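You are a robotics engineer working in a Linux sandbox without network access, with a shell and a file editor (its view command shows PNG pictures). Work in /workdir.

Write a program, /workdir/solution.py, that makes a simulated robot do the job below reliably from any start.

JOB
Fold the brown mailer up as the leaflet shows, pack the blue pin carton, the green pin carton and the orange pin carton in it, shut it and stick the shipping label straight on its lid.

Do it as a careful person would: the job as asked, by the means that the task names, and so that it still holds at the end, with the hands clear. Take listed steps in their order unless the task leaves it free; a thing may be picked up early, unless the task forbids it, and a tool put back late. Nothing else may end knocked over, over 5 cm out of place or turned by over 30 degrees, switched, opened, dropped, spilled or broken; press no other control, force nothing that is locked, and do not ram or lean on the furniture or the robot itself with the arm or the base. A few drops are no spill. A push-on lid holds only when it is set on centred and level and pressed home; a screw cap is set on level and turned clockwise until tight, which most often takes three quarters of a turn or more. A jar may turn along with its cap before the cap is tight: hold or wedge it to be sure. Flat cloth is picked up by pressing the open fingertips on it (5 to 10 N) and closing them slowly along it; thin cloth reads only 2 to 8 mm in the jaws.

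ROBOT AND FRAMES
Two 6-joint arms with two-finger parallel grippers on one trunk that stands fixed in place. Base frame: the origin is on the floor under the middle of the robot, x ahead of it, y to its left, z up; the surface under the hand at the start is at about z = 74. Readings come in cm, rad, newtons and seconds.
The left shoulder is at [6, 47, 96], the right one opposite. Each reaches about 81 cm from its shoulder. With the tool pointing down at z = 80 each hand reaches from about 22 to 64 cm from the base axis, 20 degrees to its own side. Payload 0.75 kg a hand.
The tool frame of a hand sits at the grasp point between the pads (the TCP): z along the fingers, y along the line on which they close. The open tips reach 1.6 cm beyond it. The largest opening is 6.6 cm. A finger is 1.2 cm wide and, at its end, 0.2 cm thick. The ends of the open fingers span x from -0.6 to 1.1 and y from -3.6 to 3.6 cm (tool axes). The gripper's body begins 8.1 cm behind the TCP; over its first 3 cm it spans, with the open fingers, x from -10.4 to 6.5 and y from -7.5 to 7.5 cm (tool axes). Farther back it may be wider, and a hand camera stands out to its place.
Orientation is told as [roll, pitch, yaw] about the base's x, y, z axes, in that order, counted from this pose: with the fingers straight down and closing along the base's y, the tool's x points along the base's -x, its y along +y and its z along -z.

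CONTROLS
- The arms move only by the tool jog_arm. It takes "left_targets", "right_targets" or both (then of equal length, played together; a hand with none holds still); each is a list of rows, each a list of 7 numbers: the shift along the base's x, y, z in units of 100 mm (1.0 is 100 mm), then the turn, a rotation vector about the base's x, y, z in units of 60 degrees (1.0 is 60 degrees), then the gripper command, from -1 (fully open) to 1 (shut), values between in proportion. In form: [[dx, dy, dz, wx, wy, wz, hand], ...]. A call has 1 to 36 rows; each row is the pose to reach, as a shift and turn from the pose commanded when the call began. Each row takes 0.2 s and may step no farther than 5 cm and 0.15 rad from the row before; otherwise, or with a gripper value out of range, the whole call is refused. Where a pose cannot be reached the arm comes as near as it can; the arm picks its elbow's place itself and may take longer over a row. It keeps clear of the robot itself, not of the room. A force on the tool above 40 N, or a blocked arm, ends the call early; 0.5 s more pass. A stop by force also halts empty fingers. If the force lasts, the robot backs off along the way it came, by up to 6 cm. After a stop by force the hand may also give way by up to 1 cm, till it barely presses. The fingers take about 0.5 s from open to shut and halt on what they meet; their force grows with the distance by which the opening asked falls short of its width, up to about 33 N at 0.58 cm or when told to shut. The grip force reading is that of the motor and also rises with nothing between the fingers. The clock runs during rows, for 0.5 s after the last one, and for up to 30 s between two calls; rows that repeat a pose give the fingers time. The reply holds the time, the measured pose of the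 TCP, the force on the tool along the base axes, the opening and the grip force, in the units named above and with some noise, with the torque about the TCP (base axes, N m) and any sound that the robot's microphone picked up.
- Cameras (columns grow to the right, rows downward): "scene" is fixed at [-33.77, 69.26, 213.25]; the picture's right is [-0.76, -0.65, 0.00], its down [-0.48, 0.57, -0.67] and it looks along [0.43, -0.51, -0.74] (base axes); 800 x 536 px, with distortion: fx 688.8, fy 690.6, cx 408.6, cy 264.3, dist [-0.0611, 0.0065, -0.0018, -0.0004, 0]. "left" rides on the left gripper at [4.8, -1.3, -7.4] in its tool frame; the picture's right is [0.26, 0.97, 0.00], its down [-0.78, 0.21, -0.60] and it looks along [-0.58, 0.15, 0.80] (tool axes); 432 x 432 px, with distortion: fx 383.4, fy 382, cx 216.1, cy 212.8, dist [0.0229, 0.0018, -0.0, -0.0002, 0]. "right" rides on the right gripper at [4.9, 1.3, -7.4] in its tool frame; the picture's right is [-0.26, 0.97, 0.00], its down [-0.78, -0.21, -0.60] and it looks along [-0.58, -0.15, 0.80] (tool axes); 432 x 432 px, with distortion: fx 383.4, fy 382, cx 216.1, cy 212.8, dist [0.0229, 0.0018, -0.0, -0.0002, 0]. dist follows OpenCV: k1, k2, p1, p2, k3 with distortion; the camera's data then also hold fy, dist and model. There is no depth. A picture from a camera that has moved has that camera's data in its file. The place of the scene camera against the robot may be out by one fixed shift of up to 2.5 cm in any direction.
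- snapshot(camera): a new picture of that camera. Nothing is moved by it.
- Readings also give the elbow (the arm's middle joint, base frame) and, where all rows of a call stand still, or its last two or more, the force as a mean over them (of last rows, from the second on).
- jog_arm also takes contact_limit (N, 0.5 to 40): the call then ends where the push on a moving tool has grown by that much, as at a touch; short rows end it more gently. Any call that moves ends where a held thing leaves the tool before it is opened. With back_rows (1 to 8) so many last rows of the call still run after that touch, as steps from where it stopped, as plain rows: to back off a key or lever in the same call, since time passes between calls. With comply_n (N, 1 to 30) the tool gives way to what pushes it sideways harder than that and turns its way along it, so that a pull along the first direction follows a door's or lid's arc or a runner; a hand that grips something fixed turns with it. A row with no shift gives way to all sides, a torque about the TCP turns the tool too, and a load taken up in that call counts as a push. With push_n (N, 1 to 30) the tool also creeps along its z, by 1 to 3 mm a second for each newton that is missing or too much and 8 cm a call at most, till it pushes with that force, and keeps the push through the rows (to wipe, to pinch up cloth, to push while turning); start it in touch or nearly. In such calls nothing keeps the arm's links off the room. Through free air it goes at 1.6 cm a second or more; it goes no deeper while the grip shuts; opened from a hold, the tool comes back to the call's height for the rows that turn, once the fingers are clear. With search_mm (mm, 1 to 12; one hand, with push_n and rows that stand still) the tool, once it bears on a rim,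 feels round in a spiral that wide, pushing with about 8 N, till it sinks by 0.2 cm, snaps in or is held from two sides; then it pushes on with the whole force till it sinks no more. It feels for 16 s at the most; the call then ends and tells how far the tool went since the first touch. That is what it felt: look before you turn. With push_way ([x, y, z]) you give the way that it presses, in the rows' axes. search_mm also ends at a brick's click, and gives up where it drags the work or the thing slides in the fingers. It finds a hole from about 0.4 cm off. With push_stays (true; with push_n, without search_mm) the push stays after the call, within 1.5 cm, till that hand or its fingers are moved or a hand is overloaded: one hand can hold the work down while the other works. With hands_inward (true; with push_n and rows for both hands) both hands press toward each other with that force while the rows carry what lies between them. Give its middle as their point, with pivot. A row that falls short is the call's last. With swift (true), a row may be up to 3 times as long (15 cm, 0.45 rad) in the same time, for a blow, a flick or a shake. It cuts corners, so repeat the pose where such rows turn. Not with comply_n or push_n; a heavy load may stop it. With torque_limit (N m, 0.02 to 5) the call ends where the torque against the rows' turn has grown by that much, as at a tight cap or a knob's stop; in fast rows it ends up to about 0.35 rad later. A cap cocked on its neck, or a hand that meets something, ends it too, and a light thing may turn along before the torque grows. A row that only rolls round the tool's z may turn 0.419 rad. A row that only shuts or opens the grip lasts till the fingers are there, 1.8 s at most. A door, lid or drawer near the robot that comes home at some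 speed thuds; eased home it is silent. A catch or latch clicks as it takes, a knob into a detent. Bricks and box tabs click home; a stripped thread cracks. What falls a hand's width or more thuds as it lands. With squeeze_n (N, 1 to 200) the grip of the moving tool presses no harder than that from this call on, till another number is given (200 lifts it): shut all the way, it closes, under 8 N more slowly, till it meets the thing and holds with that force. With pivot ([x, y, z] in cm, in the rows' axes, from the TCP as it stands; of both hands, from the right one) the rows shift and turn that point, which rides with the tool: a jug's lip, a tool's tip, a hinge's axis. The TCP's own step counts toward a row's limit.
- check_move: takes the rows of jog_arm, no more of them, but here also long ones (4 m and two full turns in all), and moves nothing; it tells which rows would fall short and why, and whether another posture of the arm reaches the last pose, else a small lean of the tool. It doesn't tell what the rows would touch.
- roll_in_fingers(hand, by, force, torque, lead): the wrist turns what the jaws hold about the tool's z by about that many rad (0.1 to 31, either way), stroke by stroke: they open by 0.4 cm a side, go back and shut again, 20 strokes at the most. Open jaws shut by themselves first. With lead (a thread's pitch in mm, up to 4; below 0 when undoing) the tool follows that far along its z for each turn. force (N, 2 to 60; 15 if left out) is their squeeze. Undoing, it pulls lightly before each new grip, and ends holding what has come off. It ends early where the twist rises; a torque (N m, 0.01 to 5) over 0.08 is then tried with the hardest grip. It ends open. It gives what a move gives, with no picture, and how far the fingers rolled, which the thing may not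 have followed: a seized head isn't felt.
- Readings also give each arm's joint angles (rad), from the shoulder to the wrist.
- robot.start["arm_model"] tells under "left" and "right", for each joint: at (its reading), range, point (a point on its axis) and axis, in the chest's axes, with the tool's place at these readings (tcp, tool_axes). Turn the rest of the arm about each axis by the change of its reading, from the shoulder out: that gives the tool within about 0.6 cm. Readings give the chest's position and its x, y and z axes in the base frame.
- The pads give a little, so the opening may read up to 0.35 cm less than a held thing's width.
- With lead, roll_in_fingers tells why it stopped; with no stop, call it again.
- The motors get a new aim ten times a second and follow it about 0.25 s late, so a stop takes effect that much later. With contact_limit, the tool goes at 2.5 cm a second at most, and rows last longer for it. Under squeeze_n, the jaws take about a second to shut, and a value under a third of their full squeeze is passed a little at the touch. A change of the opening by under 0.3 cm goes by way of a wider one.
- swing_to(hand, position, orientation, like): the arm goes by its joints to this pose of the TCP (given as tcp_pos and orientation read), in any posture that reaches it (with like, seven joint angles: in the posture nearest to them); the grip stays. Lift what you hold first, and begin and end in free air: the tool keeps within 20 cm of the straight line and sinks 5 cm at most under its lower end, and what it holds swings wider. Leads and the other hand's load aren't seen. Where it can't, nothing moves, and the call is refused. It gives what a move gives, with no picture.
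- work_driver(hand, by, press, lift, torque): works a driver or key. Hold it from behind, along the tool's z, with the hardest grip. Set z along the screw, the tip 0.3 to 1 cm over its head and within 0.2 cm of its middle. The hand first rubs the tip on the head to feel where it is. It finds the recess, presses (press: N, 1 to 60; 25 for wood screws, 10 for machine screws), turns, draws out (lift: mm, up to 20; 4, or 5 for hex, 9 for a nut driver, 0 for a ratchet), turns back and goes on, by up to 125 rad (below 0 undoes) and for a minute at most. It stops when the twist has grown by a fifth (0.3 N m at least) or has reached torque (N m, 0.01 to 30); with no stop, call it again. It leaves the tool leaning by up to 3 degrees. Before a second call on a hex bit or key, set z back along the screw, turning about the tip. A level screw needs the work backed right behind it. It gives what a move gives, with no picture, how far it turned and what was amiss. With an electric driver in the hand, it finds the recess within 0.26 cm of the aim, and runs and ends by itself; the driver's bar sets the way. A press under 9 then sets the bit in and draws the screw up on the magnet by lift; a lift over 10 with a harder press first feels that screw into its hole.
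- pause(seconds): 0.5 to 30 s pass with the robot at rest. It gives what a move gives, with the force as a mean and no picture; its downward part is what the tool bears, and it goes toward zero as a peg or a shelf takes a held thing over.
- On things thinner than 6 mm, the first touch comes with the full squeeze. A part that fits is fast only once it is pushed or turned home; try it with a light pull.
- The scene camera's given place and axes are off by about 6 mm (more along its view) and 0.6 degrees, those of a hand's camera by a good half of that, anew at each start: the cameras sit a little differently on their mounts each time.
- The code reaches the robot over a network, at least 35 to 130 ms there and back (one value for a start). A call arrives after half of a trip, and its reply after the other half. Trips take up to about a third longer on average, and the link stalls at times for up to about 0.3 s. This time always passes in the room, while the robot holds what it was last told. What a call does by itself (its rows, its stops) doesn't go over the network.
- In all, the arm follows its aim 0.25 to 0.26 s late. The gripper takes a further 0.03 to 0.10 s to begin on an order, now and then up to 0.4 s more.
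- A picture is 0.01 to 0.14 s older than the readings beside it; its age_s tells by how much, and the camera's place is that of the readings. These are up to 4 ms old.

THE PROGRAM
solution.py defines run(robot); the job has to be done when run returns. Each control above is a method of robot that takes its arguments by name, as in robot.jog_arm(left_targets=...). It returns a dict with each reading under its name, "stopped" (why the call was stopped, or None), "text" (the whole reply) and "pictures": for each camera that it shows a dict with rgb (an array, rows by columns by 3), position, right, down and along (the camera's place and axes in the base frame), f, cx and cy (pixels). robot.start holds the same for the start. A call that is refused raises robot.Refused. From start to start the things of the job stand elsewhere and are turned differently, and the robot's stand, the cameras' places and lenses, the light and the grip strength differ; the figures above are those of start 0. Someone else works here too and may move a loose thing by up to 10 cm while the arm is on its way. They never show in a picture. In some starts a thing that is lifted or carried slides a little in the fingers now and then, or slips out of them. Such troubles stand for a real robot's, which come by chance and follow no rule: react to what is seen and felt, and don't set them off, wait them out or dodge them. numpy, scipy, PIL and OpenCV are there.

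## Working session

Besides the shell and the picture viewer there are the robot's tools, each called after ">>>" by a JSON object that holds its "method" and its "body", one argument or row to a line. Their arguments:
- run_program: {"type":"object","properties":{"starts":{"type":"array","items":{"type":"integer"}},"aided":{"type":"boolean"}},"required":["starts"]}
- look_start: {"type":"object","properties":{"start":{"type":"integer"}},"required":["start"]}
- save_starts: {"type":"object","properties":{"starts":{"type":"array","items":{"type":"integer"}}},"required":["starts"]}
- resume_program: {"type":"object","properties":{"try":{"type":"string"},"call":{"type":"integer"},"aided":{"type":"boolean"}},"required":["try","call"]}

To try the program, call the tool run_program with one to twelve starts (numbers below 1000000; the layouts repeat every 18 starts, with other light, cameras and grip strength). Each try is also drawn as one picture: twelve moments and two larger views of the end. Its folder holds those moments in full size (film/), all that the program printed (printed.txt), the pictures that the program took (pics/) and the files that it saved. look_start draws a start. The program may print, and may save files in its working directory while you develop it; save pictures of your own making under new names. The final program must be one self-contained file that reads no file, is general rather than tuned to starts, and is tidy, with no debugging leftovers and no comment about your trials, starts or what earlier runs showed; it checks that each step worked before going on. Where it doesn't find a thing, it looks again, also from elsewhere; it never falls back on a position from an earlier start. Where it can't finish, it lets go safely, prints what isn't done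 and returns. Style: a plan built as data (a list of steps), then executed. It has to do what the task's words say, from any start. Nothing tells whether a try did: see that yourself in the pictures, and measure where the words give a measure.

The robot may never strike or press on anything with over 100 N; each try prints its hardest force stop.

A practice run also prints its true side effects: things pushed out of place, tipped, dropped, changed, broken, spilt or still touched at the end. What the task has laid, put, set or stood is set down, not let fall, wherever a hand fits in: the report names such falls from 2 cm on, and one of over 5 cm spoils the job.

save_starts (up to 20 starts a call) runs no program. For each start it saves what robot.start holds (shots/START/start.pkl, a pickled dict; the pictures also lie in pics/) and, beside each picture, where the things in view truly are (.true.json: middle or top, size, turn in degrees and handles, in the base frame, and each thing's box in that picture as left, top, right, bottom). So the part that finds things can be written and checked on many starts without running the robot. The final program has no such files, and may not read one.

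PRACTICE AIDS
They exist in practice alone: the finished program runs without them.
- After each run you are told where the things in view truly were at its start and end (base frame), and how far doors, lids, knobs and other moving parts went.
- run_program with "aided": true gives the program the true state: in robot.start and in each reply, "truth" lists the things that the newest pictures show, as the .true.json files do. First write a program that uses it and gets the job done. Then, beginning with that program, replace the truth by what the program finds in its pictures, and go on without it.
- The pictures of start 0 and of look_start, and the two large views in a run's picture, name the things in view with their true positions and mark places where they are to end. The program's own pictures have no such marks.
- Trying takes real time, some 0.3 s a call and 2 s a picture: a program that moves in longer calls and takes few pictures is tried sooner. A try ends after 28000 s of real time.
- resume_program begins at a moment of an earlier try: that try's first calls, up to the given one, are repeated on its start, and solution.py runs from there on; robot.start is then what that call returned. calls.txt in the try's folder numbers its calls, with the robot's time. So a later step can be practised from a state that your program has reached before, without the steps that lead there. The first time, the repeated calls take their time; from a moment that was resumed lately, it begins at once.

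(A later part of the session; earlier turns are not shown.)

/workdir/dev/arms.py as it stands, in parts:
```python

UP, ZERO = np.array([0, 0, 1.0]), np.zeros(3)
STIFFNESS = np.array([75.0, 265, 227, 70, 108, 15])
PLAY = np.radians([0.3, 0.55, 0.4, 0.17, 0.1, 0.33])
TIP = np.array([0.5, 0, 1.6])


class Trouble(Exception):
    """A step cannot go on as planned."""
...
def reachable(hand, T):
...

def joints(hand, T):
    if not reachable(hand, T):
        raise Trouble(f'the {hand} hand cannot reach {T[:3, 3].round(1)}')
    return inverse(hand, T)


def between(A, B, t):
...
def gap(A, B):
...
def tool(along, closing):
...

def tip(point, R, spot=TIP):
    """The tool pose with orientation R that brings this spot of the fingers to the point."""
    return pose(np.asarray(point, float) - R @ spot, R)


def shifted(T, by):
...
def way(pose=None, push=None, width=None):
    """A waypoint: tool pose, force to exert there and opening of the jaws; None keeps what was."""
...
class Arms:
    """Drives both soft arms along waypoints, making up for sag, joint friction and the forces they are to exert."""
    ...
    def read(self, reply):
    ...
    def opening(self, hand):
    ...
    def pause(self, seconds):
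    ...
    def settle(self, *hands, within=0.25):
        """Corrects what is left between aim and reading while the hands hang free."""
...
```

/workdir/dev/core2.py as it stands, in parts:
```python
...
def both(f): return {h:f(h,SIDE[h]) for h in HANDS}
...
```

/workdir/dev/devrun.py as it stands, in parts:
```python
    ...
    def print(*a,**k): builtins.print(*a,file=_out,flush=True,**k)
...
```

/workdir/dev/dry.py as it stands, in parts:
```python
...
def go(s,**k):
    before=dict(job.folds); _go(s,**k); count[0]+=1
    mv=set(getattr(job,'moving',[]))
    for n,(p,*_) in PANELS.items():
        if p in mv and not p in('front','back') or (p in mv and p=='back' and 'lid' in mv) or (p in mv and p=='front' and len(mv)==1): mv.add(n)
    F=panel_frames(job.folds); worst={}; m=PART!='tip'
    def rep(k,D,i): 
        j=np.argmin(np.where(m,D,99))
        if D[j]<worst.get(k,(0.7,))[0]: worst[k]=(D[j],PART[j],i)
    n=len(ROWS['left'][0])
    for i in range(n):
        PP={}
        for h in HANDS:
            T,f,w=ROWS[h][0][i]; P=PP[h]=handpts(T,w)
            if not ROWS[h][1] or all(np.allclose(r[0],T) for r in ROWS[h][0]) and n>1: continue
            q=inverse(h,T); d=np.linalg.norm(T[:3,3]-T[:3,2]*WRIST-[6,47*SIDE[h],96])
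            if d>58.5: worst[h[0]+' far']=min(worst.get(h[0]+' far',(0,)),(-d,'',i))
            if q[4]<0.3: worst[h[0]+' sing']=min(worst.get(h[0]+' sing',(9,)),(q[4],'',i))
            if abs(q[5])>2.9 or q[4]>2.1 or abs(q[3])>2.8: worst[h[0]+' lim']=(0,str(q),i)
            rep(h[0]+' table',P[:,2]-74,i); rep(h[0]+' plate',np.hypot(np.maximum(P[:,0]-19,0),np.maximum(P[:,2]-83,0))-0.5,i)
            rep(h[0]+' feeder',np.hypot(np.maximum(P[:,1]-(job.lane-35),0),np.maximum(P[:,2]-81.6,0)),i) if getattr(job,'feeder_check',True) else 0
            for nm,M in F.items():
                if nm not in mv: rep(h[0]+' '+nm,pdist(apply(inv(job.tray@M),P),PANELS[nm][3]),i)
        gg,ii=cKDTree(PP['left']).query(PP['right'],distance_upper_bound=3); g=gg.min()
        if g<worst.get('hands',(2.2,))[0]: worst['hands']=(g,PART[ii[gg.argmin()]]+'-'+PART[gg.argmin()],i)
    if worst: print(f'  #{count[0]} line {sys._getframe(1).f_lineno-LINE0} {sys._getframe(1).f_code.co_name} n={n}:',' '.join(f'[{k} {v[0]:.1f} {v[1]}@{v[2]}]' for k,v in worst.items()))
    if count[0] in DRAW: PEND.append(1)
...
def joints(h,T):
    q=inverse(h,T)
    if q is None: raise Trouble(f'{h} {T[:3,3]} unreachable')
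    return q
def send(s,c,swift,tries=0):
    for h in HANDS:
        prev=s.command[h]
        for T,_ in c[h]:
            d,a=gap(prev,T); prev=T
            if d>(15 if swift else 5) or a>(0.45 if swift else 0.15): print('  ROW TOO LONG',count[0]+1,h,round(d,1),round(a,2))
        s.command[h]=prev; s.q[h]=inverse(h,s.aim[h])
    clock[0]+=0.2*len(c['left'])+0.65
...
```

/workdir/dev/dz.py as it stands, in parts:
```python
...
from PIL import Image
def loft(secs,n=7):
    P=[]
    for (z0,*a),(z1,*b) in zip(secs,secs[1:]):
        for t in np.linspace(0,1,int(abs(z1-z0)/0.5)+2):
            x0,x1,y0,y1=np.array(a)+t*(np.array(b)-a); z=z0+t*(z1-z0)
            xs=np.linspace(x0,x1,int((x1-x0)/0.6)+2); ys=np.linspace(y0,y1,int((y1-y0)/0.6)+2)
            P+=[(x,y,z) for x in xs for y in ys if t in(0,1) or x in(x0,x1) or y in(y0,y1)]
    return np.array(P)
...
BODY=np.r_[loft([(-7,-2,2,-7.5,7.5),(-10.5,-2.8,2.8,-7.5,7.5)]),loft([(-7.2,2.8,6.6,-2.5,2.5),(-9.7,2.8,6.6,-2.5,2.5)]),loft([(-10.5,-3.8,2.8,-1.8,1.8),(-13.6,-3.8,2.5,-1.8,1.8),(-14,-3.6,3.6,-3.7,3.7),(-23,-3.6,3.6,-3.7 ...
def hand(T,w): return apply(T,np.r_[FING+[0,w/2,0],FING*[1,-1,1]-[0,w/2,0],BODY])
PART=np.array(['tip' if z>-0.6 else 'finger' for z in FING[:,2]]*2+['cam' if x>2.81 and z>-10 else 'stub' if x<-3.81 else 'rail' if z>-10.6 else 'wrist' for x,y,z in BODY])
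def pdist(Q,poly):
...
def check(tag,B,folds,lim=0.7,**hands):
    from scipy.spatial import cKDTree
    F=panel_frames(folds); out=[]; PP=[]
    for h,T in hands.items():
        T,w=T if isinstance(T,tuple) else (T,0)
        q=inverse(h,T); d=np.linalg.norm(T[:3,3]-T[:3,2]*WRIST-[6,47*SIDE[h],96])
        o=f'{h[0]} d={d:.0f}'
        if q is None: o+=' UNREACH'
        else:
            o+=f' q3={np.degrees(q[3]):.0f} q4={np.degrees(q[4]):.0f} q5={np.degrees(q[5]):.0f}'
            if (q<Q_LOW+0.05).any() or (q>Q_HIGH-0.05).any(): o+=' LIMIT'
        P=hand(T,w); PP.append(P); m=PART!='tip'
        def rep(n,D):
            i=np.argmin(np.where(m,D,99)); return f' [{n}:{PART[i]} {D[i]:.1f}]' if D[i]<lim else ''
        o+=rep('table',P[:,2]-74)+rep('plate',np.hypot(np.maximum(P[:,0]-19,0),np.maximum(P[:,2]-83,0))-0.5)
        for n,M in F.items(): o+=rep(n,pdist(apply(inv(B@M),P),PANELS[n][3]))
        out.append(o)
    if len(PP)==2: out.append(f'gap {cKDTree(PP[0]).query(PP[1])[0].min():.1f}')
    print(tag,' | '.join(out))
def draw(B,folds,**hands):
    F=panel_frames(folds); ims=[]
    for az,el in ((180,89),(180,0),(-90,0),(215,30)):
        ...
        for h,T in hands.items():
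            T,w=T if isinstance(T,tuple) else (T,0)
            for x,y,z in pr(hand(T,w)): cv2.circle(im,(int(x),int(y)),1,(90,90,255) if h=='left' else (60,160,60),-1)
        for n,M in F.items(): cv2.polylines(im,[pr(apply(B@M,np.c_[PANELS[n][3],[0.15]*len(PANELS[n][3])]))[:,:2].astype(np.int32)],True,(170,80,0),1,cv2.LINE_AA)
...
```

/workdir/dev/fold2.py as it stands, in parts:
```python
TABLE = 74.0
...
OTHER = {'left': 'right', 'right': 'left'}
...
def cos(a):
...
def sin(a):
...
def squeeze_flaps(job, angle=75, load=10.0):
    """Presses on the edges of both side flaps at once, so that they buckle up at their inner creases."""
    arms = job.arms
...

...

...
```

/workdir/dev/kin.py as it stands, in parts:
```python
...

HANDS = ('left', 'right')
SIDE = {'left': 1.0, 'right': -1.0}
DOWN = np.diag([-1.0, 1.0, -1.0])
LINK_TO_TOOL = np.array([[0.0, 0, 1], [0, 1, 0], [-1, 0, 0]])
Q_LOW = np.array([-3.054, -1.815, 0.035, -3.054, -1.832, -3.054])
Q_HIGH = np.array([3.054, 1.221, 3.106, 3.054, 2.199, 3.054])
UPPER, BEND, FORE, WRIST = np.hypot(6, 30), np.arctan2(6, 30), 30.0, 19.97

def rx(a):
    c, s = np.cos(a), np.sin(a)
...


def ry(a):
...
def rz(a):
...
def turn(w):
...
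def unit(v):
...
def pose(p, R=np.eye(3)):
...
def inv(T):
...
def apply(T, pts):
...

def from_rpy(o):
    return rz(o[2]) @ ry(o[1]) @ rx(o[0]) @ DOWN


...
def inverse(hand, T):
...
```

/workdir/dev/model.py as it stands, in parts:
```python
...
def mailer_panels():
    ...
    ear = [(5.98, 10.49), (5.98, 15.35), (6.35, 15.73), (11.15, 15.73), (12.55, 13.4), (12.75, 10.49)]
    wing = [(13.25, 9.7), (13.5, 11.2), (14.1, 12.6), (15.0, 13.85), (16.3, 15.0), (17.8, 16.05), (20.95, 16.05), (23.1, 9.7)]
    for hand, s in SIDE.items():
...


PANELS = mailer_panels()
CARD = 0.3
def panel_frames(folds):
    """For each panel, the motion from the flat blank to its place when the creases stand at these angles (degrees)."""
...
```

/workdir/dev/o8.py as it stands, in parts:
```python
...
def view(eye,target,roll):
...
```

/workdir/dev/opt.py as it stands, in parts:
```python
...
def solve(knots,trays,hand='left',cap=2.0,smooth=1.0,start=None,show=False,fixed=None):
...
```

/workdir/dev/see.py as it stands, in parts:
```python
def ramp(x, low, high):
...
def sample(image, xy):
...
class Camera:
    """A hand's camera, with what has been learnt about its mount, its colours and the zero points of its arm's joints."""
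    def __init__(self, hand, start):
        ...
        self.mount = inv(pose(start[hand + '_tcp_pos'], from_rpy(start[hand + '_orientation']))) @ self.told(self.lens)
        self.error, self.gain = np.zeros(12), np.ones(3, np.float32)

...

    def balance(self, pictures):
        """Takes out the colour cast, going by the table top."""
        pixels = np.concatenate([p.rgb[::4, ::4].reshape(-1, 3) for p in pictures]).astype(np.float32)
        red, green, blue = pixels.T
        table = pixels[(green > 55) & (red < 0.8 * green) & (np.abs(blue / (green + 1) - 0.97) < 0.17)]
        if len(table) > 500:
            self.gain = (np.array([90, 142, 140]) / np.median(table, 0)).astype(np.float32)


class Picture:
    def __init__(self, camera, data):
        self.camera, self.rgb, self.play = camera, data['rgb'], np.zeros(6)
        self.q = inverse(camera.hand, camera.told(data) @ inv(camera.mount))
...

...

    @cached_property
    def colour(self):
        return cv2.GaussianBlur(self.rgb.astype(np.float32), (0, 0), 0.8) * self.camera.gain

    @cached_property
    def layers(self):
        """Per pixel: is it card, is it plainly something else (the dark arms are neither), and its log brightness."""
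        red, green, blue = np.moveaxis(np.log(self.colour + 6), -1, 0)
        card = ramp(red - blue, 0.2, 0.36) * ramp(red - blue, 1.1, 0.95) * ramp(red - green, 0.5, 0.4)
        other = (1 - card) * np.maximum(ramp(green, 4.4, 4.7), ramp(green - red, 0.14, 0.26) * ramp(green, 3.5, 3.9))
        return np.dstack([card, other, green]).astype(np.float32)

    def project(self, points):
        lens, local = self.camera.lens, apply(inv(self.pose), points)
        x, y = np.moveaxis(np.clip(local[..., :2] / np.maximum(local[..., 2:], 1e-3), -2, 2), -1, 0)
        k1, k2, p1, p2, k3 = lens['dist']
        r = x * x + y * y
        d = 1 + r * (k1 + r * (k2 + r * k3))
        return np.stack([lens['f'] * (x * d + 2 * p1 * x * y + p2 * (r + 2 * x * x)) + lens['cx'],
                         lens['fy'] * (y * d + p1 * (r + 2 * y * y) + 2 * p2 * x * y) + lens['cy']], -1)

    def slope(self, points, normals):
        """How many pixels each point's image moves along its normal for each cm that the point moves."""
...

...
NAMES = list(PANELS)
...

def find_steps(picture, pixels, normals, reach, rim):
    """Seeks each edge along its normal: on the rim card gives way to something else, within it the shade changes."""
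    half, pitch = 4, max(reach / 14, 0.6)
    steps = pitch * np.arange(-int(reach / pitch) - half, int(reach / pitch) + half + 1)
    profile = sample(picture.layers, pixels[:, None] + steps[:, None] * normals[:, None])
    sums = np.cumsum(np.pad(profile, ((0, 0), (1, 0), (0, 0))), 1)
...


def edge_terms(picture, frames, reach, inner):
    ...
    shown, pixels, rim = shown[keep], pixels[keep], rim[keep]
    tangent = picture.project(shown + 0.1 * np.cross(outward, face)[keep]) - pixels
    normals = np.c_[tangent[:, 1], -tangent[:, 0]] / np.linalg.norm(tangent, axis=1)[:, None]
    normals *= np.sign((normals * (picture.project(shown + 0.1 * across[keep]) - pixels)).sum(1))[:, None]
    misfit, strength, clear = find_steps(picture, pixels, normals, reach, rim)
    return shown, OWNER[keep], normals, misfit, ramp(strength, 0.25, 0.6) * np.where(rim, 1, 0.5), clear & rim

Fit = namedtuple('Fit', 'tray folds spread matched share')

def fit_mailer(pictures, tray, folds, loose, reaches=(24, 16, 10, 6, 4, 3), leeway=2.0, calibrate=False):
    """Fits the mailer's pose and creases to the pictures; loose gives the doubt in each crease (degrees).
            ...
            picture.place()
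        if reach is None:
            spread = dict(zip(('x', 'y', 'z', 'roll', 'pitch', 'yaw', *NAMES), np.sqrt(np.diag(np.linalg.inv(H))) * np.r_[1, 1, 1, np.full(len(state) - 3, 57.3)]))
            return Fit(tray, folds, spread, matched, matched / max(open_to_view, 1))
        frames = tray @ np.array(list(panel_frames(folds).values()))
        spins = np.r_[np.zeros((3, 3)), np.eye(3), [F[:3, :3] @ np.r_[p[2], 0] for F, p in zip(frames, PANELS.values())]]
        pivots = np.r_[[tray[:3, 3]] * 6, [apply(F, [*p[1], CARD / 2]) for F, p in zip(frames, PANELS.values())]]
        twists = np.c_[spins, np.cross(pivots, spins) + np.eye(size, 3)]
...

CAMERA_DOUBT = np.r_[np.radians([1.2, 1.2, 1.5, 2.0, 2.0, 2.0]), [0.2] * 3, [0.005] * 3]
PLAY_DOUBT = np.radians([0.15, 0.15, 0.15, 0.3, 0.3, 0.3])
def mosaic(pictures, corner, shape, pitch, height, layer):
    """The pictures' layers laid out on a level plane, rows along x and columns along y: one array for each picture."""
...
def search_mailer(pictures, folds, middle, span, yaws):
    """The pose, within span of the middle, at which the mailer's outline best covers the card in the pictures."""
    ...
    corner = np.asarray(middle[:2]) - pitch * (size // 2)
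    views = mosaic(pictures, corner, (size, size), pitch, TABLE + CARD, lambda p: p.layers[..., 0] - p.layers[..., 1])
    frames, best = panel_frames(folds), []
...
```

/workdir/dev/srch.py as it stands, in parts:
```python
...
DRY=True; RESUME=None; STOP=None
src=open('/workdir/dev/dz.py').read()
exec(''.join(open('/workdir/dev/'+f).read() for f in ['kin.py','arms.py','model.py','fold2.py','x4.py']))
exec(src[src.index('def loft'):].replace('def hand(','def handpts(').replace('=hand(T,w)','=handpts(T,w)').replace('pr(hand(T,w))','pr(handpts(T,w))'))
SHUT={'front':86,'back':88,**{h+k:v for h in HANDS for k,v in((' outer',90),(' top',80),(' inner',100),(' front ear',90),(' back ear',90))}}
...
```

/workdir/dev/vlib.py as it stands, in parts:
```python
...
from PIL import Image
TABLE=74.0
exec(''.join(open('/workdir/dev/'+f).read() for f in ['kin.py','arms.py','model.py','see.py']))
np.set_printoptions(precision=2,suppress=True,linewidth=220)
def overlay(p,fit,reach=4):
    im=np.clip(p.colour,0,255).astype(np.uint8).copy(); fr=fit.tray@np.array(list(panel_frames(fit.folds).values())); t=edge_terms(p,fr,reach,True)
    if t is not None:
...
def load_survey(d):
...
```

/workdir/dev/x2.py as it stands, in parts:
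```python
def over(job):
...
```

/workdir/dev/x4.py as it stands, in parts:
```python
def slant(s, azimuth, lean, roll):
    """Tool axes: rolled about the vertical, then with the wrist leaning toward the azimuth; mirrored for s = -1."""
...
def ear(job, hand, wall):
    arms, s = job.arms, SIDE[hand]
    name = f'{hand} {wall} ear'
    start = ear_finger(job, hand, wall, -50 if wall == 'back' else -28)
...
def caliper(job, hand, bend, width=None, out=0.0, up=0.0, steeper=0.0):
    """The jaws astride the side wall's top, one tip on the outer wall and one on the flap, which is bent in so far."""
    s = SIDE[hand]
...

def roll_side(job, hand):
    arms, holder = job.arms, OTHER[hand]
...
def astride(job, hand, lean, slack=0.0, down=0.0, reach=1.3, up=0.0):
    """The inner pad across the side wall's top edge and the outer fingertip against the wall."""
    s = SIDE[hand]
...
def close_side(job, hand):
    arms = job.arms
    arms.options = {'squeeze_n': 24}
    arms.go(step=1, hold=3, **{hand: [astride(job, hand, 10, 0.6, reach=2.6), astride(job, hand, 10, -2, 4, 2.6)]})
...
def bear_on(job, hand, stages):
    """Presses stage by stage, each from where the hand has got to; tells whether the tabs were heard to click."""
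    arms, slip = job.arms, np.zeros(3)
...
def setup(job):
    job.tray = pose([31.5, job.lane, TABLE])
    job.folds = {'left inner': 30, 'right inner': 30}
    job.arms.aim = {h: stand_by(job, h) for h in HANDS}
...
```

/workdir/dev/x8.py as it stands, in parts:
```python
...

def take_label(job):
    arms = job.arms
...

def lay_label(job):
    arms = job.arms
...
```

```bash
cd /workdir/dev; cp see.py see_old.py; cp model.py model_old.py; cp arms.py arms_old.py; python3 - <<'E'
import re
s=open('model.py').read()
s=s.replace("(13.5, 11.2), (14.1, 12.6), (15.0, 13.85), (16.3, 15.0), (17.8, 16.05)","(13.65, 11.15), (14.3, 12.5), (15.2, 13.7), (16.45, 14.85), (18.05, 16.05)")
open('model.py','w').write(s)
k=open('kin.py').read()
k=k.replace("HANDS = ('left', 'right')\nSIDE = {'left': 1.0, 'right': -1.0}\n","HANDS = ('left', 'right')\nSIDE = {'left': 1.0, 'right': -1.0}\nOTHER = {'left': 'right', 'right': 'left'}\nTABLE = 74.0\n")
k=k.replace("def rx(a):","def cos(degrees):\n    return np.cos(np.radians(degrees))\n\n\ndef sin(degrees):\n    return np.sin(np.radians(degrees))\n\n\ndef rx(a):")
k=k.replace("def from_rpy(o):",'''def level(x, y, z, yaw=0.0):
    return pose([x, y, z], rz(np.radians(yaw)))


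def heading(T):
    return np.degrees(np.arctan2(T[1, 0], T[0, 0]))


def mirror(hand, T):
    """A pose laid out for the left hand, as it is for this hand."""
    M = np.diag([1, SIDE[hand], 1, 1])
    return M @ T @ M


def from_rpy(o):''')
open('kin.py','w').write(k)
s=open('see.py').read()
a=s.index("    def balance(self"); b=s.index("class Picture:")
s=s[:a]+'''    def balance(self, pictures):
        """Takes out the colour cast, going by the table top, and learns where the open fingers hide the view."""
        pixels = np.concatenate([p.rgb[::4, ::4].reshape(-1, 3) for p in pictures]).astype(np.float32)
        red, green, blue = pixels.T
        table = pixels[(green > 55) & (red < 0.8 * green) & (np.abs(blue / (green + 1) - 0.97) < 0.17)]
        if len(table) > 500:
            self.gain = (np.array([101, 142, 143]) / np.median(table, 0)).astype(np.float32)
        bright = np.mean([cv2.blur(p.rgb[..., 1], (3, 3)) * self.gain[1] > 75 for p in pictures], 0) > 0.3
        self.open_view = cv2.erode(bright.astype(np.float32), np.ones((5, 5)))


'''+s[b:]
s=s.replace("self.error, self.gain = np.zeros(12), np.ones(3, np.float32)","self.error, self.gain, self.open_view = np.zeros(12), np.ones(3, np.float32), 1.0")
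a=s.index("    @cached_property\n    def colour"); b=s.index("    def project(")
s=s[:a]+'''    @cached_property
    def kinds(self):
        """Per pixel, from 0 to 1, how much it looks like each kind of surface; shade is its log brightness."""
        smooth = cv2.GaussianBlur(self.rgb.astype(np.float32), (0, 0), 0.8) * self.camera.gain
        red, green, blue = np.moveaxis(np.log(smooth + 6), -1, 0)
        warm, cool, lit = red - green, blue - green, ramp(np.maximum(red, np.maximum(green, blue)), 3.8, 4.15)
        kinds = {'orange': ramp(warm, 0.32, 0.45) * lit,
                 'blue': ramp(cool, 0.16, 0.3) * lit,
                 'green': ramp(cool, -0.1, -0.2) * ramp(warm, -0.12, -0.28) * lit,
                 'card': ramp(warm - cool, 0.06, 0.28) * ramp(warm, 0.45, 0.32) * ramp(warm, -0.12, 0) * lit,
                 'table': ramp(warm, -0.1, -0.24) * ramp(np.abs(cool), 0.2, 0.1) * ramp(green, 3.6, 4.0),
                 'white': ramp(np.hypot(warm, cool), 0.22, 0.12) * ramp(green, 4.6, 5.0)}
        kinds['lit'] = np.maximum(ramp(green, 4.4, 4.7), np.minimum(sum(kinds.values()), 1))
        return {'shade': green, 'seen': np.ones_like(green) * self.camera.open_view, **{k: v * self.camera.open_view for k, v in kinds.items()}}

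    @cached_property
    def card_layers(self):
        """Card, plainly something else (the dark arms are neither), and shade."""
        return np.dstack([self.kinds['card'], np.maximum(self.kinds['lit'] - self.kinds['card'], 0), self.kinds['shade']])

'''+s[b:]
s=s.replace("def find_steps(picture, pixels","def find_steps(layers, pixels").replace("sample(picture.layers, pixels","sample(layers, pixels").replace("find_steps(picture, pixels, normals, reach, rim)\n    return shown","find_steps(picture.card_layers, pixels, normals, reach, rim)\n    return shown")
s=s.replace("p.layers[..., 0] - p.layers[..., 1]","p.card_layers[..., 0] - p.card_layers[..., 1]")
s=s.replace("on the rim card gives way to something else, within it the shade changes","on the rim the first layer gives way to the second, within it the shade changes")
s=s.replace('''    tangent = picture.project(shown + 0.1 * np.cross(outward, face)[keep]) - pixels
    normals = np.c_[tangent[:, 1], -tangent[:, 0]] / np.linalg.norm(tangent, axis=1)[:, None]
    normals *= np.sign((normals * (picture.project(shown + 0.1 * across[keep]) - pixels)).sum(1))[:, None]
''','''    normals = picture.normals(shown, np.cross(outward, face)[keep], across[keep])
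''')
s=s.replace('''    def slope(self''','''    def normals(self, points, along, outward):
        """The outward normals, in the picture, of edges that run through the points."""
        pixels = self.project(points)
        tangent = self.project(points + 0.1 * along) - pixels
        normals = np.c_[tangent[:, 1], -tangent[:, 0]] / np.linalg.norm(tangent, axis=1)[:, None]
        return normals * np.sign((normals * (self.project(points + 0.1 * outward) - pixels)).sum(1))[:, None]

    def slope(self''')
s=s.replace("CAMERA_DOUBT = np.r_[np.radians([1.2, 1.2, 1.5, 2.0, 2.0, 2.0])","CAMERA_DOUBT = np.r_[np.radians([1.5, 0.9, 0.9, 3.0, 1.5, 3.0])")
s+='''

def block_layers(picture, name):
    """Where the picture shows this carton or the label, and where plainly something else."""
    kinds = picture.kinds
    own = kinds['white'] if name == 'label' else np.minimum(kinds[name] + kinds['white'], 1)
    return np.dstack([own, np.maximum(kinds['seen' if name == 'label' else 'lit'] - own, 0), 0 * own])


def search_block(pictures, name, size, middle, span):
    """The likeliest poses of a carton or the label, within span of the middle, best first."""
    pitch, half = 0.5, 22
    count = 2 * (half + int(span / pitch)) + 1
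    corner = np.asarray(middle[:2]) - pitch * (count // 2)

    def evidence(p):
        own, other, _ = np.moveaxis(block_layers(p, name), -1, 0)
        return np.dstack([own - other - (0 if name == 'label' else 0.5 * p.kinds['white']), own + other])
    total = sum(mosaic(pictures, corner, (count, count), pitch, middle[2] + size[2] / 4, evidence))
    seen, yaws, scores = (total[..., 0] / (total[..., 1] + 0.4)).astype(np.float32), range(-90, 90, 6), []
    x, y = pitch * np.mgrid[-half:half + 1, -half:half + 1]
    for yaw in yaws:
        beyond = np.maximum(np.abs(x * cos(yaw) + y * sin(yaw)) - size[0] / 2, np.abs(y * cos(yaw) - x * sin(yaw)) - size[1] / 2)
        inside, ring = beyond < 0, (beyond > 0.5) & (beyond < 1.6)
        scores.append(cv2.matchTemplate(seen, (inside / inside.sum() - 0.6 * ring / ring.sum()).astype(np.float32), cv2.TM_CCORR))
    scores = np.array(scores)
    for _ in range(3):
        k, i, j = np.unravel_index(scores.argmax(), scores.shape)
        yield level(*(corner + pitch * (half + np.array([i, j]))), middle[2], yaws[k])
        scores[:, max(i - 6, 0):i + 7, max(j - 6, 0):j + 7] = -2


def fit_block(pictures, name, size, T, reaches=(14, 10, 6, 4, 3)):
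    """Fits a level block's outline to the pictures; gives its pose and the share of its outline that was found."""
    half = np.array(size) / 2
    sides = [(n, t) for n in np.array([[1.0, 0, 0], [0, 1, 0], [-1, 0, 0], [0, -1, 0]]) for t in np.linspace(-0.9, 0.9, 14)]
    outward = np.array([n for n, _ in sides])
    edge = np.array([n + t * np.cross(UP, n) for n, t in sides]) * half
    layers, found = [block_layers(p, name) for p in pictures], np.zeros(len(edge), bool)
    for reach in reaches:
        rows, found[:] = [], False
        for picture, layer in zip(pictures, layers):
            points, out = apply(T, edge), outward @ T[:3, :3].T
            points[:, 2] -= half[2] * np.sign(((picture.pose[:3, 3] - points) * out).sum(1))
            normals = picture.normals(points, np.cross(UP, out), out)
            misfit, strength, _ = find_steps(layer, picture.project(points), normals, reach, np.ones(len(points), bool))
            slope = picture.slope(points, normals)
            rows.append(np.c_[slope[:, :2], np.cross(points - T[:3, 3], slope)[:, 2], misfit, ramp(strength, 0.25, 0.6)])
            found |= (strength > 0.4) & (np.abs(misfit) < 2.6)
        rows, change = np.concatenate(rows), np.zeros(3)
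        for widen in (3, 2, 1):
            w = rows[:, 4] / (1 + ((rows[:, 3] - rows[:, :3] @ change) / (widen * max(reach / 4, 1.5))) ** 2) ** 2
            change = np.linalg.solve(rows[:, :3].T @ (rows[:, :3] * w[:, None]) + np.diag([20, 20, 2000]), rows[:, :3].T @ (w * rows[:, 3]))
        T = pose(T[:3, 3] + [*change[:2], 0], rz(change[2]) @ T[:3, :3])
    return T, found.mean()


def find_block(pictures, name, size, middle, span):
    """The pose of a carton (by its colour) or of the label, if the pictures show it near the middle."""
    inner = np.moveaxis(np.mgrid[-0.45:0.45:20j, -0.4:0.4:6j, 0.5:0.5:1j], 0, -1)[:, :, 0] * size
    for guess in search_block(pictures, name, size, middle, span):
        T, share = fit_block(pictures, name, size, guess)
        own, seen = (sum(sample(p.kinds[k], p.project(apply(T, inner))).mean() for p in pictures) for k in ('white' if name == 'label' else name, 'seen'))
        if share > 0.55 and own > 0.25 * seen:
            return T
    return None
'''
open('see.py','w').write(s)
E
sed -i 's/^TABLE=74.0$//; s/im=np.clip(p.colour,0,255)/im=np.clip(p.rgb*p.camera.gain,0,255)/' vlib.py
cat > v3.py <<'E'
exec(open('/workdir/dev/vlib.py').read())
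for d in sorted(glob.glob('/workdir/runs/068*')):
    pics,f,T,log=load_survey(d); m=T['brown mailer']; print(d[-7:],f.tray[:3,3]-m['centre'],heading(f.tray)-m['yaw']-90,f.matched,f.share)
    for n in ('blue','green','orange','label'):
        t=T['shipping label' if n=='label' else n+' pin carton']; t0=time.time()
        h='right' if n=='label' else 'left'; P=[p for p in pics[2:6] if p.camera.hand==h]
        size,mid,span=((11.4,7.6,0),(44,-44,81.5),24) if n=='label' else ((15.6,3,1.6),(42,35,74.8),32)
        B=find_block(P,n,size,mid,span)
        print('  ',n,None if B is None else (B[:3,3]-t['centre'],round((heading(B)-t['yaw']-90*(n=='label')+90)%180-90,1),fit_block(P,n,size,B)[1]),round(time.time()-t0,2))
E
python3 v3.py; python3 v2.py
```

```text
start13 [ 0.09  0.19 -0.15] -0.06455231744905632 1546 0.9549104385423101
   blue (array([0.25, 0.07, 0.  ]), np.float64(-0.4), np.float64(1.0)) 0.05
   green (array([0.19, 0.25, 0.  ]), np.float64(-0.4), np.float64(0.8392857142857143)) 0.04
   orange (array([0.35, 0.15, 0.  ]), np.float64(0.4), np.float64(0.7142857142857143)) 0.04
   label (array([-0.14,  0.06,  0.  ]), np.float64(0.2), np.float64(0.8571428571428571)) 0.03
start17 [ 0.43 -0.26 -0.09] -0.3321292770135784 1443 0.9556291390728476
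   blue (array([ 0.41, -0.32,  0.  ]), np.float64(0.1), np.float64(1.0)) 0.05
   green (array([ 0.42, -0.34,  0.  ]), np.float64(-0.4), np.float64(0.6428571428571429)) 0.05
   orange None 0.06
   label (array([ 0.41, -0.37,  0.  ]), np.float64(0.5), np.float64(0.9642857142857143)) 0.04
_start3 [-0.12  0.01 -0.08] -0.22672448992771876 1582 0.9564691656590084
   blue (array([ 0.37, -0.12,  0.  ]), np.float64(-1.3), np.float64(1.0)) 0.04
   green (array([ 0.46, -0.04,  0.  ]), np.float64(-0.7), np.float64(1.0)) 0.04
   orange (array([ 0.54, -0.29,  0.  ]), np.float64(-1.6), np.float64(1.0)) 0.04
   label (array([-0.3, -0.3,  0. ]), np.float64(-1.2), np.float64(0.9821428571428571)) 0.03
_start7 [ 0.33  0.08 -0.05] 0.1440518637469239 1905 0.9388861508132085
   blue (array([0.41, 0.05, 0.  ]), np.float64(0.3), np.float64(1.0)) 0.05
   green (array([0.38, 0.14, 0.  ]), np.float64(-0.2), np.float64(1.0)) 0.05
   orange (array([0.57, 0.09, 0.  ]), np.float64(0.1), np.float64(0.9821428571428571)) 0.06
   label (array([0.39, 0.18, 0.  ]), np.float64(0.1), np.float64(0.7857142857142857)) 0.04

 front [-12.65  10.52]: 0.23 
 front [-12.95   0.  ]: -1.00 -0.76 -0.03 0.01 0.01 0.01 0.01 0.01 0.01 0.01 0.01 0.01 0.02 0.02 0.01 0.01 0.01 -0.00 
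 back [ 5.95 10.52]: 0.15 0.22 
 lid [13.26  9.65]: 0.57 0.88 0.24 0.01 
 lid [23.88  9.35]: -0.01 0.28 
 tuck [24.19  9.17]: -0.00 -0.02 -0.02 -0.01 -0.02 -0.01 -0.02 
 tuck [28.75  9.03]: 0.04 
 tuck [29.7   8.48]: 0.08 
 tuck [30.25  7.52]: 0.07 
 tuck [30.4   6.67]: 0.03 0.03 0.03 0.03 0.02 0.02 0.01 0.01 0.01 0.02 0.02 0.03 
 left front ear [-12.72  10.85]: 0.01 0.01 0.03 0.02 
 left front ear [-12.38  13.69]: -0.02 -0.01 0.01 0.03 
 left front ear [-10.85  15.73]: -0.00 0.00 0.00 0.00 -0.00 -0.00 0.00 -0.01 
 left back ear [ 6.65 15.73]: -0.04 -0.03 -0.03 -0.03 -0.04 -0.04 -0.04 -0.04 
 left back ear [11.33 15.44]: -0.02 -0.03 -0.05 -0.08 
 left back ear [12.58 13.04]: -0.01 -0.01 -0.01 0.00 
 left wing [13.35 10.06]: 0.07 0.06 
 left wing [13.81 11.49]: 0.06 0.05 
 left wing [14.53 12.8 ]: 0.04 0.01 
 left wing [15.51 13.99]: 0.02 0.03 
 left wing [16.72 15.05]: 0.04 0.05 0.03 
 left wing [18.41 16.05]: -0.03 -0.04 -0.02 -0.04 
 left wing [21.05 15.76]: -0.00 0.01 0.02 0.03 0.04 0.05 0.05 0.06 0.06 0.06 0.08 
 left outer [-5.82 15.39]: 0.05 -0.03 -0.05 -0.05 -0.05 
 left outer [-5.51 18.13]: 0.09 0.10 
 left outer [ 5.82 17.83]: -0.04 -0.02 -0.02 -0.01 
 left top [-5.1  18.82]: 0.42 
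 left inner [-5.36 19.14]: -0.03 -0.02 -0.02 -0.03 -0.03 -0.04 -0.04 -0.06 -0.06 -0.07 -0.09 
 left inner [-4.82 25.97]: -0.05 -0.00 0.22 0.22 0.22 0.02 -0.02 -0.03 -0.04 -0.04 -0.02 -0.00 0.21 0.21 0.21 -0.02 -0.06 
 left inner [ 5.13 25.64]: -0.06 -0.05 -0.03 -0.03 -0.02 -0.02 -0.01 -0.01 -0.01 -0.00 -0.01 
```

```bash
cd /workdir/dev; python3 - <<'E'
s=open('arms.py').read()
s=s.replace("UP, ZERO = np.array([0, 0, 1.0]), np.zeros(3)","U, V, UP = np.eye(3)\nZERO = np.zeros(3)")
s=s.replace("TIP = np.array([0.5, 0, 1.6])\n","TIP = np.array([0.5, 0, 1.6])\nHULL = np.array([(x, s * y, z) for x, y, z in ((0.5, 3.6, 1.6), (2, 7.5, -7), (-2, 7.5, -7), (6.6, 2.5, -7.2), (-10.4, 2.2, -9.6), (-10.4, 2.2, -14.3)) for s in (1, -1)])\n")
s=s.replace("def joints(hand, T):",'''def roomy(hand, T):
    """Whether the hand takes this pose with ease and clear of the robot's stand."""
    if not reachable(hand, T):
        return False
    q, hull = inverse(hand, T), apply(T, HULL)
    stretch = np.linalg.norm(T[:3, 3] - WRIST * T[:3, 2] - [6, 47 * SIDE[hand], 96])
    return 18 < stretch < 58.5 and 0.3 < q[4] < 2.1 and abs(q[5]) < 2.9 and ((hull[:, 0] > 20.5) | (hull[:, 2] > 84.5)).all()


def joints(hand, T):''')
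s=s.replace("def tip(point",'''def slant(azimuth, lean, roll, side=1.0):
    """Tool axes: rolled about the vertical, then with the wrist leaning toward the azimuth; mirrored for side -1."""
    return turn(np.radians(lean) * np.array([-sin(side * azimuth), cos(side * azimuth), 0])) @ rz(np.radians(side * roll)) @ DOWN


def tip(point''')
open('arms.py','w').write(s)
s=open('see.py').read()
s=s.replace("Fit = namedtuple('Fit', 'tray folds spread matched share')",'''def mismatch(picture, frames):
    """The pixels on which the model's silhouette and the picture disagree, and those on which they agree about card."""
    shape = np.zeros(picture.rgb.shape[:2], np.float32)
    for frame, (_, _, _, outline) in zip(frames, PANELS.values()):
        cv2.fillConvexPoly(shape, np.round(picture.project(apply(frame, np.c_[outline, np.full(len(outline), CARD / 2)]))).astype(np.int32), 1)
    card, kernel = picture.kinds['card'], np.ones((5, 5))
    return (cv2.erode(shape, kernel) * picture.kinds['table'] + (1 - cv2.dilate(shape, kernel)) * card).sum(), (shape * card).sum()


Fit = namedtuple('Fit', 'tray folds spread matched share flaw')''')
s=s.replace("            return Fit(tray, folds, spread, matched, matched / max(open_to_view, 1))\n        frames = tray @ np.array(list(panel_frames(folds).values()))\n","            wrong, right = np.sum([mismatch(p, frames) for p in pictures], 0)\n            return Fit(tray, folds, spread, matched, matched / max(open_to_view, 1), wrong / (right + 1))\n")
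s=s.replace("        if reach is None:\n","        frames = tray @ np.array(list(panel_frames(folds).values()))\n        if reach is None:\n")
open('see.py','w').write(s)
E
cat > job.py <<'E'


CARTON, LABEL, FEEDER_TOP = (15.6, 3.0, 1.6), (11.4, 7.6, 0.0), 81.5
COLOURS = ('blue', 'green', 'orange')
FLAP = 64

# Camera places, laid out for the left hand: eye, point looked at, and the azimuth of the picture's downward direction.
SURVEY = (((25, 56, 112), (36, 53, 74), 0), ((27, 44, 114), (41, 42, 74), 10), ((26, 26, 114), (42, 27, 74), 10), ((18, 15, 99), (42, 6, 74), -13),
          ((32, 15, 101), (42, 6, 74), -150), ((48, 14, 106), (33, 5, 74), -152), ((38, 20, 99), (33, 1, 74), -25),
          ((38, 35, 103), (37, 2, 74), 132), ((49, 9, 98), (32, 4, 74), 114))
SIGHTS = {'blank': (((-4, 19, 30), (7, 8, 0), -35), ((-7, 24, 26), (5, 4, 0), -55)),
          'tray': (((-9, 24, 24), (0, 6, 4), -65), ((-14, 18, 27), (0, 6, 4), -40)),
          'lid': (((-13, 26, 24), (3, 4, 8), -55), ((-6, 30, 26), (2, 4, 8), -75)),
          'box': (((-5, 17, 28), (0, 1, 6), -70), ((-10, 14, 28), (0, 1, 6), -50))}


class Job:
    """The robot and what is known of the things: the mailer's pose and creases, the cartons' poses and the label's."""

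    def __init__(self, robot):
        self.robot, self.arms = robot, Arms(robot)
        self.cameras = {h: Camera(h, robot.start) for h in HANDS}
        self.tray, self.folds, self.lane, self.holder = None, {}, 0.0, None
        self.cartons, self.packed, self.label, self.table = {}, [], None, None

    def aimed(self, point, R, spot=TIP):
        return self.tray @ tip(point, R, spot)

    def toward(self, vector):
        return self.tray[:3, :3] @ vector

    def on_panel(self, name, folds):
        return self.tray @ panel_frames({**self.folds, **folds})[name]

    def view(self, hand, eye, target, down):
        z = unit(np.subtract(target, eye))
        x = unit(np.cross([cos(down), sin(down), 0], z))
        return mirror(hand, pose(eye, np.c_[x, np.cross(z, x), z])) @ inv(self.cameras[hand].mount)

    def snapshot(self, hand):
        return Picture(self.cameras[hand], self.robot.snapshot(camera=hand)['pictures'][hand])

    def photograph(self, **views):
        self.arms.go(free=True, hold=1, **{h: way(T, ZERO, 6.6) for h, T in views.items()})
        return [self.snapshot(h) for h in views]

    def sight(self, hand, eye, target, down):
        """A view of the mailer, moved toward the hand's shoulder as far as the arm needs it."""
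        for back in range(0, 21, 4):
            T = self.tray @ self.view(hand, np.add(eye, back * rz(-np.radians(SIDE[hand] * heading(self.tray))) @ [-0.6, 0.8, 0]), target, down)
            if roomy(hand, T):
                break
        return T

    def look(self, hands, sight='tray', expected=None):
        """Finds the mailer anew with these hands' cameras; expected gives the creases that have just been worked."""
        expected, pictures = expected or {}, []
        for view in SIGHTS[sight]:
            pictures += self.photograph(**{h: self.sight(h, *view) for h in hands})
            if self.locate(pictures, expected):
                return
        self.tray = search_mailer(pictures, {**self.folds, **expected}, self.tray[:3, 3], 13, heading(self.tray) + np.arange(-36, 37, 4))
        if not self.locate(pictures, expected):
            raise Trouble('the mailer does not look as it should')

    def locate(self, pictures, expected):
        hoped = {**self.folds, **expected}
        loose = {name: 10 if name in expected else 5 if abs(hoped.get(name, 0)) > 5 else 1.5 for name in NAMES}
        fits = [fit_mailer(pictures, self.tray, hoped, loose)]
        if fits[0].flaw > 0.02:
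            fits += [fit_mailer(pictures, self.tray, {**hoped, name: self.folds.get(name, 0)}, loose) for name in expected]
        fit = min(fits, key=lambda f: f.flaw)
        if fit.flaw > 0.06 or fit.matched < 30:
            return False
        self.tray, self.folds = level(*fit.tray[:2, 3], TABLE, heading(fit.tray)), fit.folds
        return True

    def require(self, crease, low, high=180):
        if not low <= self.folds[crease] <= high:
            raise Trouble(f'the {crease} crease stands at {self.folds[crease]:.0f} degrees')

    def require_card(self, *hands):
        for hand in hands:
            if not 0.1 < self.arms.opening(hand) < 0.7:
                raise Trouble(f'the {hand} hand has missed the card')


def blend(x, table):
    return [np.interp(x, list(table), column) for column in zip(*table.values())]


def aside(hand):
    return pose([30, SIDE[hand] * 25, 95], slant(110, 10, 0, SIDE[hand]))


def press(job, force, width, rise=5.0, **poses):
    arms = job.arms
    arms.go(free=True, **{h: way(shifted(T, rise * UP), ZERO, width) for h, T in poses.items()})
    arms.go(step=2, **{h: shifted(T, 0.6 * UP) for h, T in poses.items()})
    arms.settle(*poses)
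    arms.go(step=0.4, **{h: way(T, -6 * UP) for h, T in poses.items()})
    arms.go(**{h: way(arms.at(h), -force * UP) for h in poses})


def lift_off(job, *hands, rise=8.0):
    job.arms.go(**{h: [way(None, ZERO), shifted(job.arms.aim[h], rise * UP)] for h in hands})


def bear_down(job, hand, force):
    arms = job.arms
    arms.go(step=0.4, **{hand: way(shifted(arms.aim[hand], -0.5 * UP), -8 * UP)})
    arms.go(**{hand: way(arms.at(hand), -force * UP)})
    if abs(force - arms.force(hand)[2]) > 4:
        arms.go(**{hand: way(None, -np.clip(2 * force - arms.force(hand)[2], 5, 33) * UP)})


# ---- Finding things and making room ----

def survey(job):
    """Looks the table over from many postures: finds the things, and the errors of the arms and cameras with them."""
    pictures = [p for view in SURVEY for p in job.photograph(**{h: job.view(h, *view) for h in HANDS})]
    own = {h: [p for p in pictures if p.camera.hand == h] for h in HANDS}
    for hand, camera in job.cameras.items():
        camera.balance(own[hand])
    guess = search_mailer(pictures, {}, (31, -2), 24, range(-46, 47, 4))
    fit = fit_mailer(pictures, guess, {}, dict.fromkeys(NAMES, 0.1), (48, 40, 32, 24, 16, 10, 6, 4, 3, 3), leeway=4, calibrate=True)
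    if fit.share < 0.6 or fit.matched < 400:
        raise Trouble('the flat mailer was not found')
    job.tray, job.folds = level(*fit.tray[:2, 3], TABLE, heading(fit.tray)), fit.folds
    job.arms.offset = {h: camera.error[:6] for h, camera in job.cameras.items()}
    job.arms.aim = {h: job.arms.at(h) for h in HANDS}
    job.table = np.max(mosaic(own['left'], (0, 0), (75, 80), 1.0, TABLE, lambda p: p.kinds['table']), 0) > 0.5
    job.cartons = {c: find_block(own['left'][:3], c, CARTON, (42, 35, TABLE + 0.8), 32) for c in COLOURS}
    job.label = find_block(own['right'][:3], 'label', LABEL, (44, -44, FEEDER_TOP), 24)
    for colour in COLOURS:
        if job.cartons[colour] is None:
            find_carton(job, colour)
    if job.label is None:
        find_label(job)
    feeder = apply(job.label, [[u, v, 0] for u in (-3.4, 8.6) for v in (-5.9, 5.9)])
    job.lane = float(np.clip(feeder[:, 1].max() + 35.5, 0, 11))


def seek(job, hand, name, size, known, height):
    """Looks for a carton or the label where it was, and then all over the hand's side of the table."""
    s = SIDE[hand]
    spots = [] if known is None else [(known[0, 3], s * known[1, 3])] * 2
    for i, (x, y) in enumerate(spots + [(x, y) for y in (48, 32, 16, 0) for x in (30, 48)]):
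        views = [job.view(hand, (x - back * cos(down), y - back * sin(down), height + 29), (x, y, height), down)
                 for back in (9, 15, 3, 21) for down in np.array([0, -30, 30, -60, -90]) - 45 * (i == 1)]
        picture = job.photograph(**{hand: next((T for T in views if roomy(hand, T)), aside(hand))})
        T = find_block(picture, name, size, (x, s * y, height), 16)
        if T is not None:
            return T
    raise Trouble(f'the {name}{" carton" * (name != "label")} was not found')


def find_carton(job, colour):
    job.cartons[colour] = seek(job, 'left', colour, CARTON, job.cartons[colour], TABLE + 0.8)


def find_label(job):
    job.label = seek(job, 'right', 'label', LABEL, job.label, FEEDER_TOP)


def carton_holds(leans):
    """The ways to hold a carton by its middle, as tool poses in its own frame, the most upright first."""
    return [level(0, 0, 0, flip) @ tip([0, 0, -0.3], slant(180, lean, 0), np.array([0.3, 0, 1.6])) for lean in leans for flip in (0, 180)]


def handy(T):
    return roomy('left', T) and reachable('left', shifted(T, 9.5 * UP)) and abs(inverse('left', T)[5]) < 2.3


def carton_line(T):
    return apply(T, np.linspace(-6.5, 6.5, 8)[:, None] * U)[:, :2]


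def plan_parking(job):
    """Places for the cartons on bare table, clear of each other and of the room that the folding takes."""
    swept = np.zeros(job.table.shape, np.uint8)
    blank = np.array([[u, v, 0] for u, v in ((-13, 16), (-6, 28), (6, 28), (21, 17), (31, 9), (0, 0))])
    for t in np.linspace(0, 1, 5):
        cv2.fillConvexPoly(swept, np.round(apply(between(job.tray, level(32, job.lane, TABLE), t), blank)[:, 1::-1]).astype(np.int32), 1)
    cv2.fillConvexPoly(swept, np.array([[0, 18], [job.lane + 29, 18], [job.lane + 29, 50], [job.lane + 20, 66], [0, 66]], np.int32), 1)
    room, edge = (cv2.distanceTransform(m.astype(np.uint8), cv2.DIST_L2, 5) for m in (1 - swept, job.table))

    def margin(distances, T):
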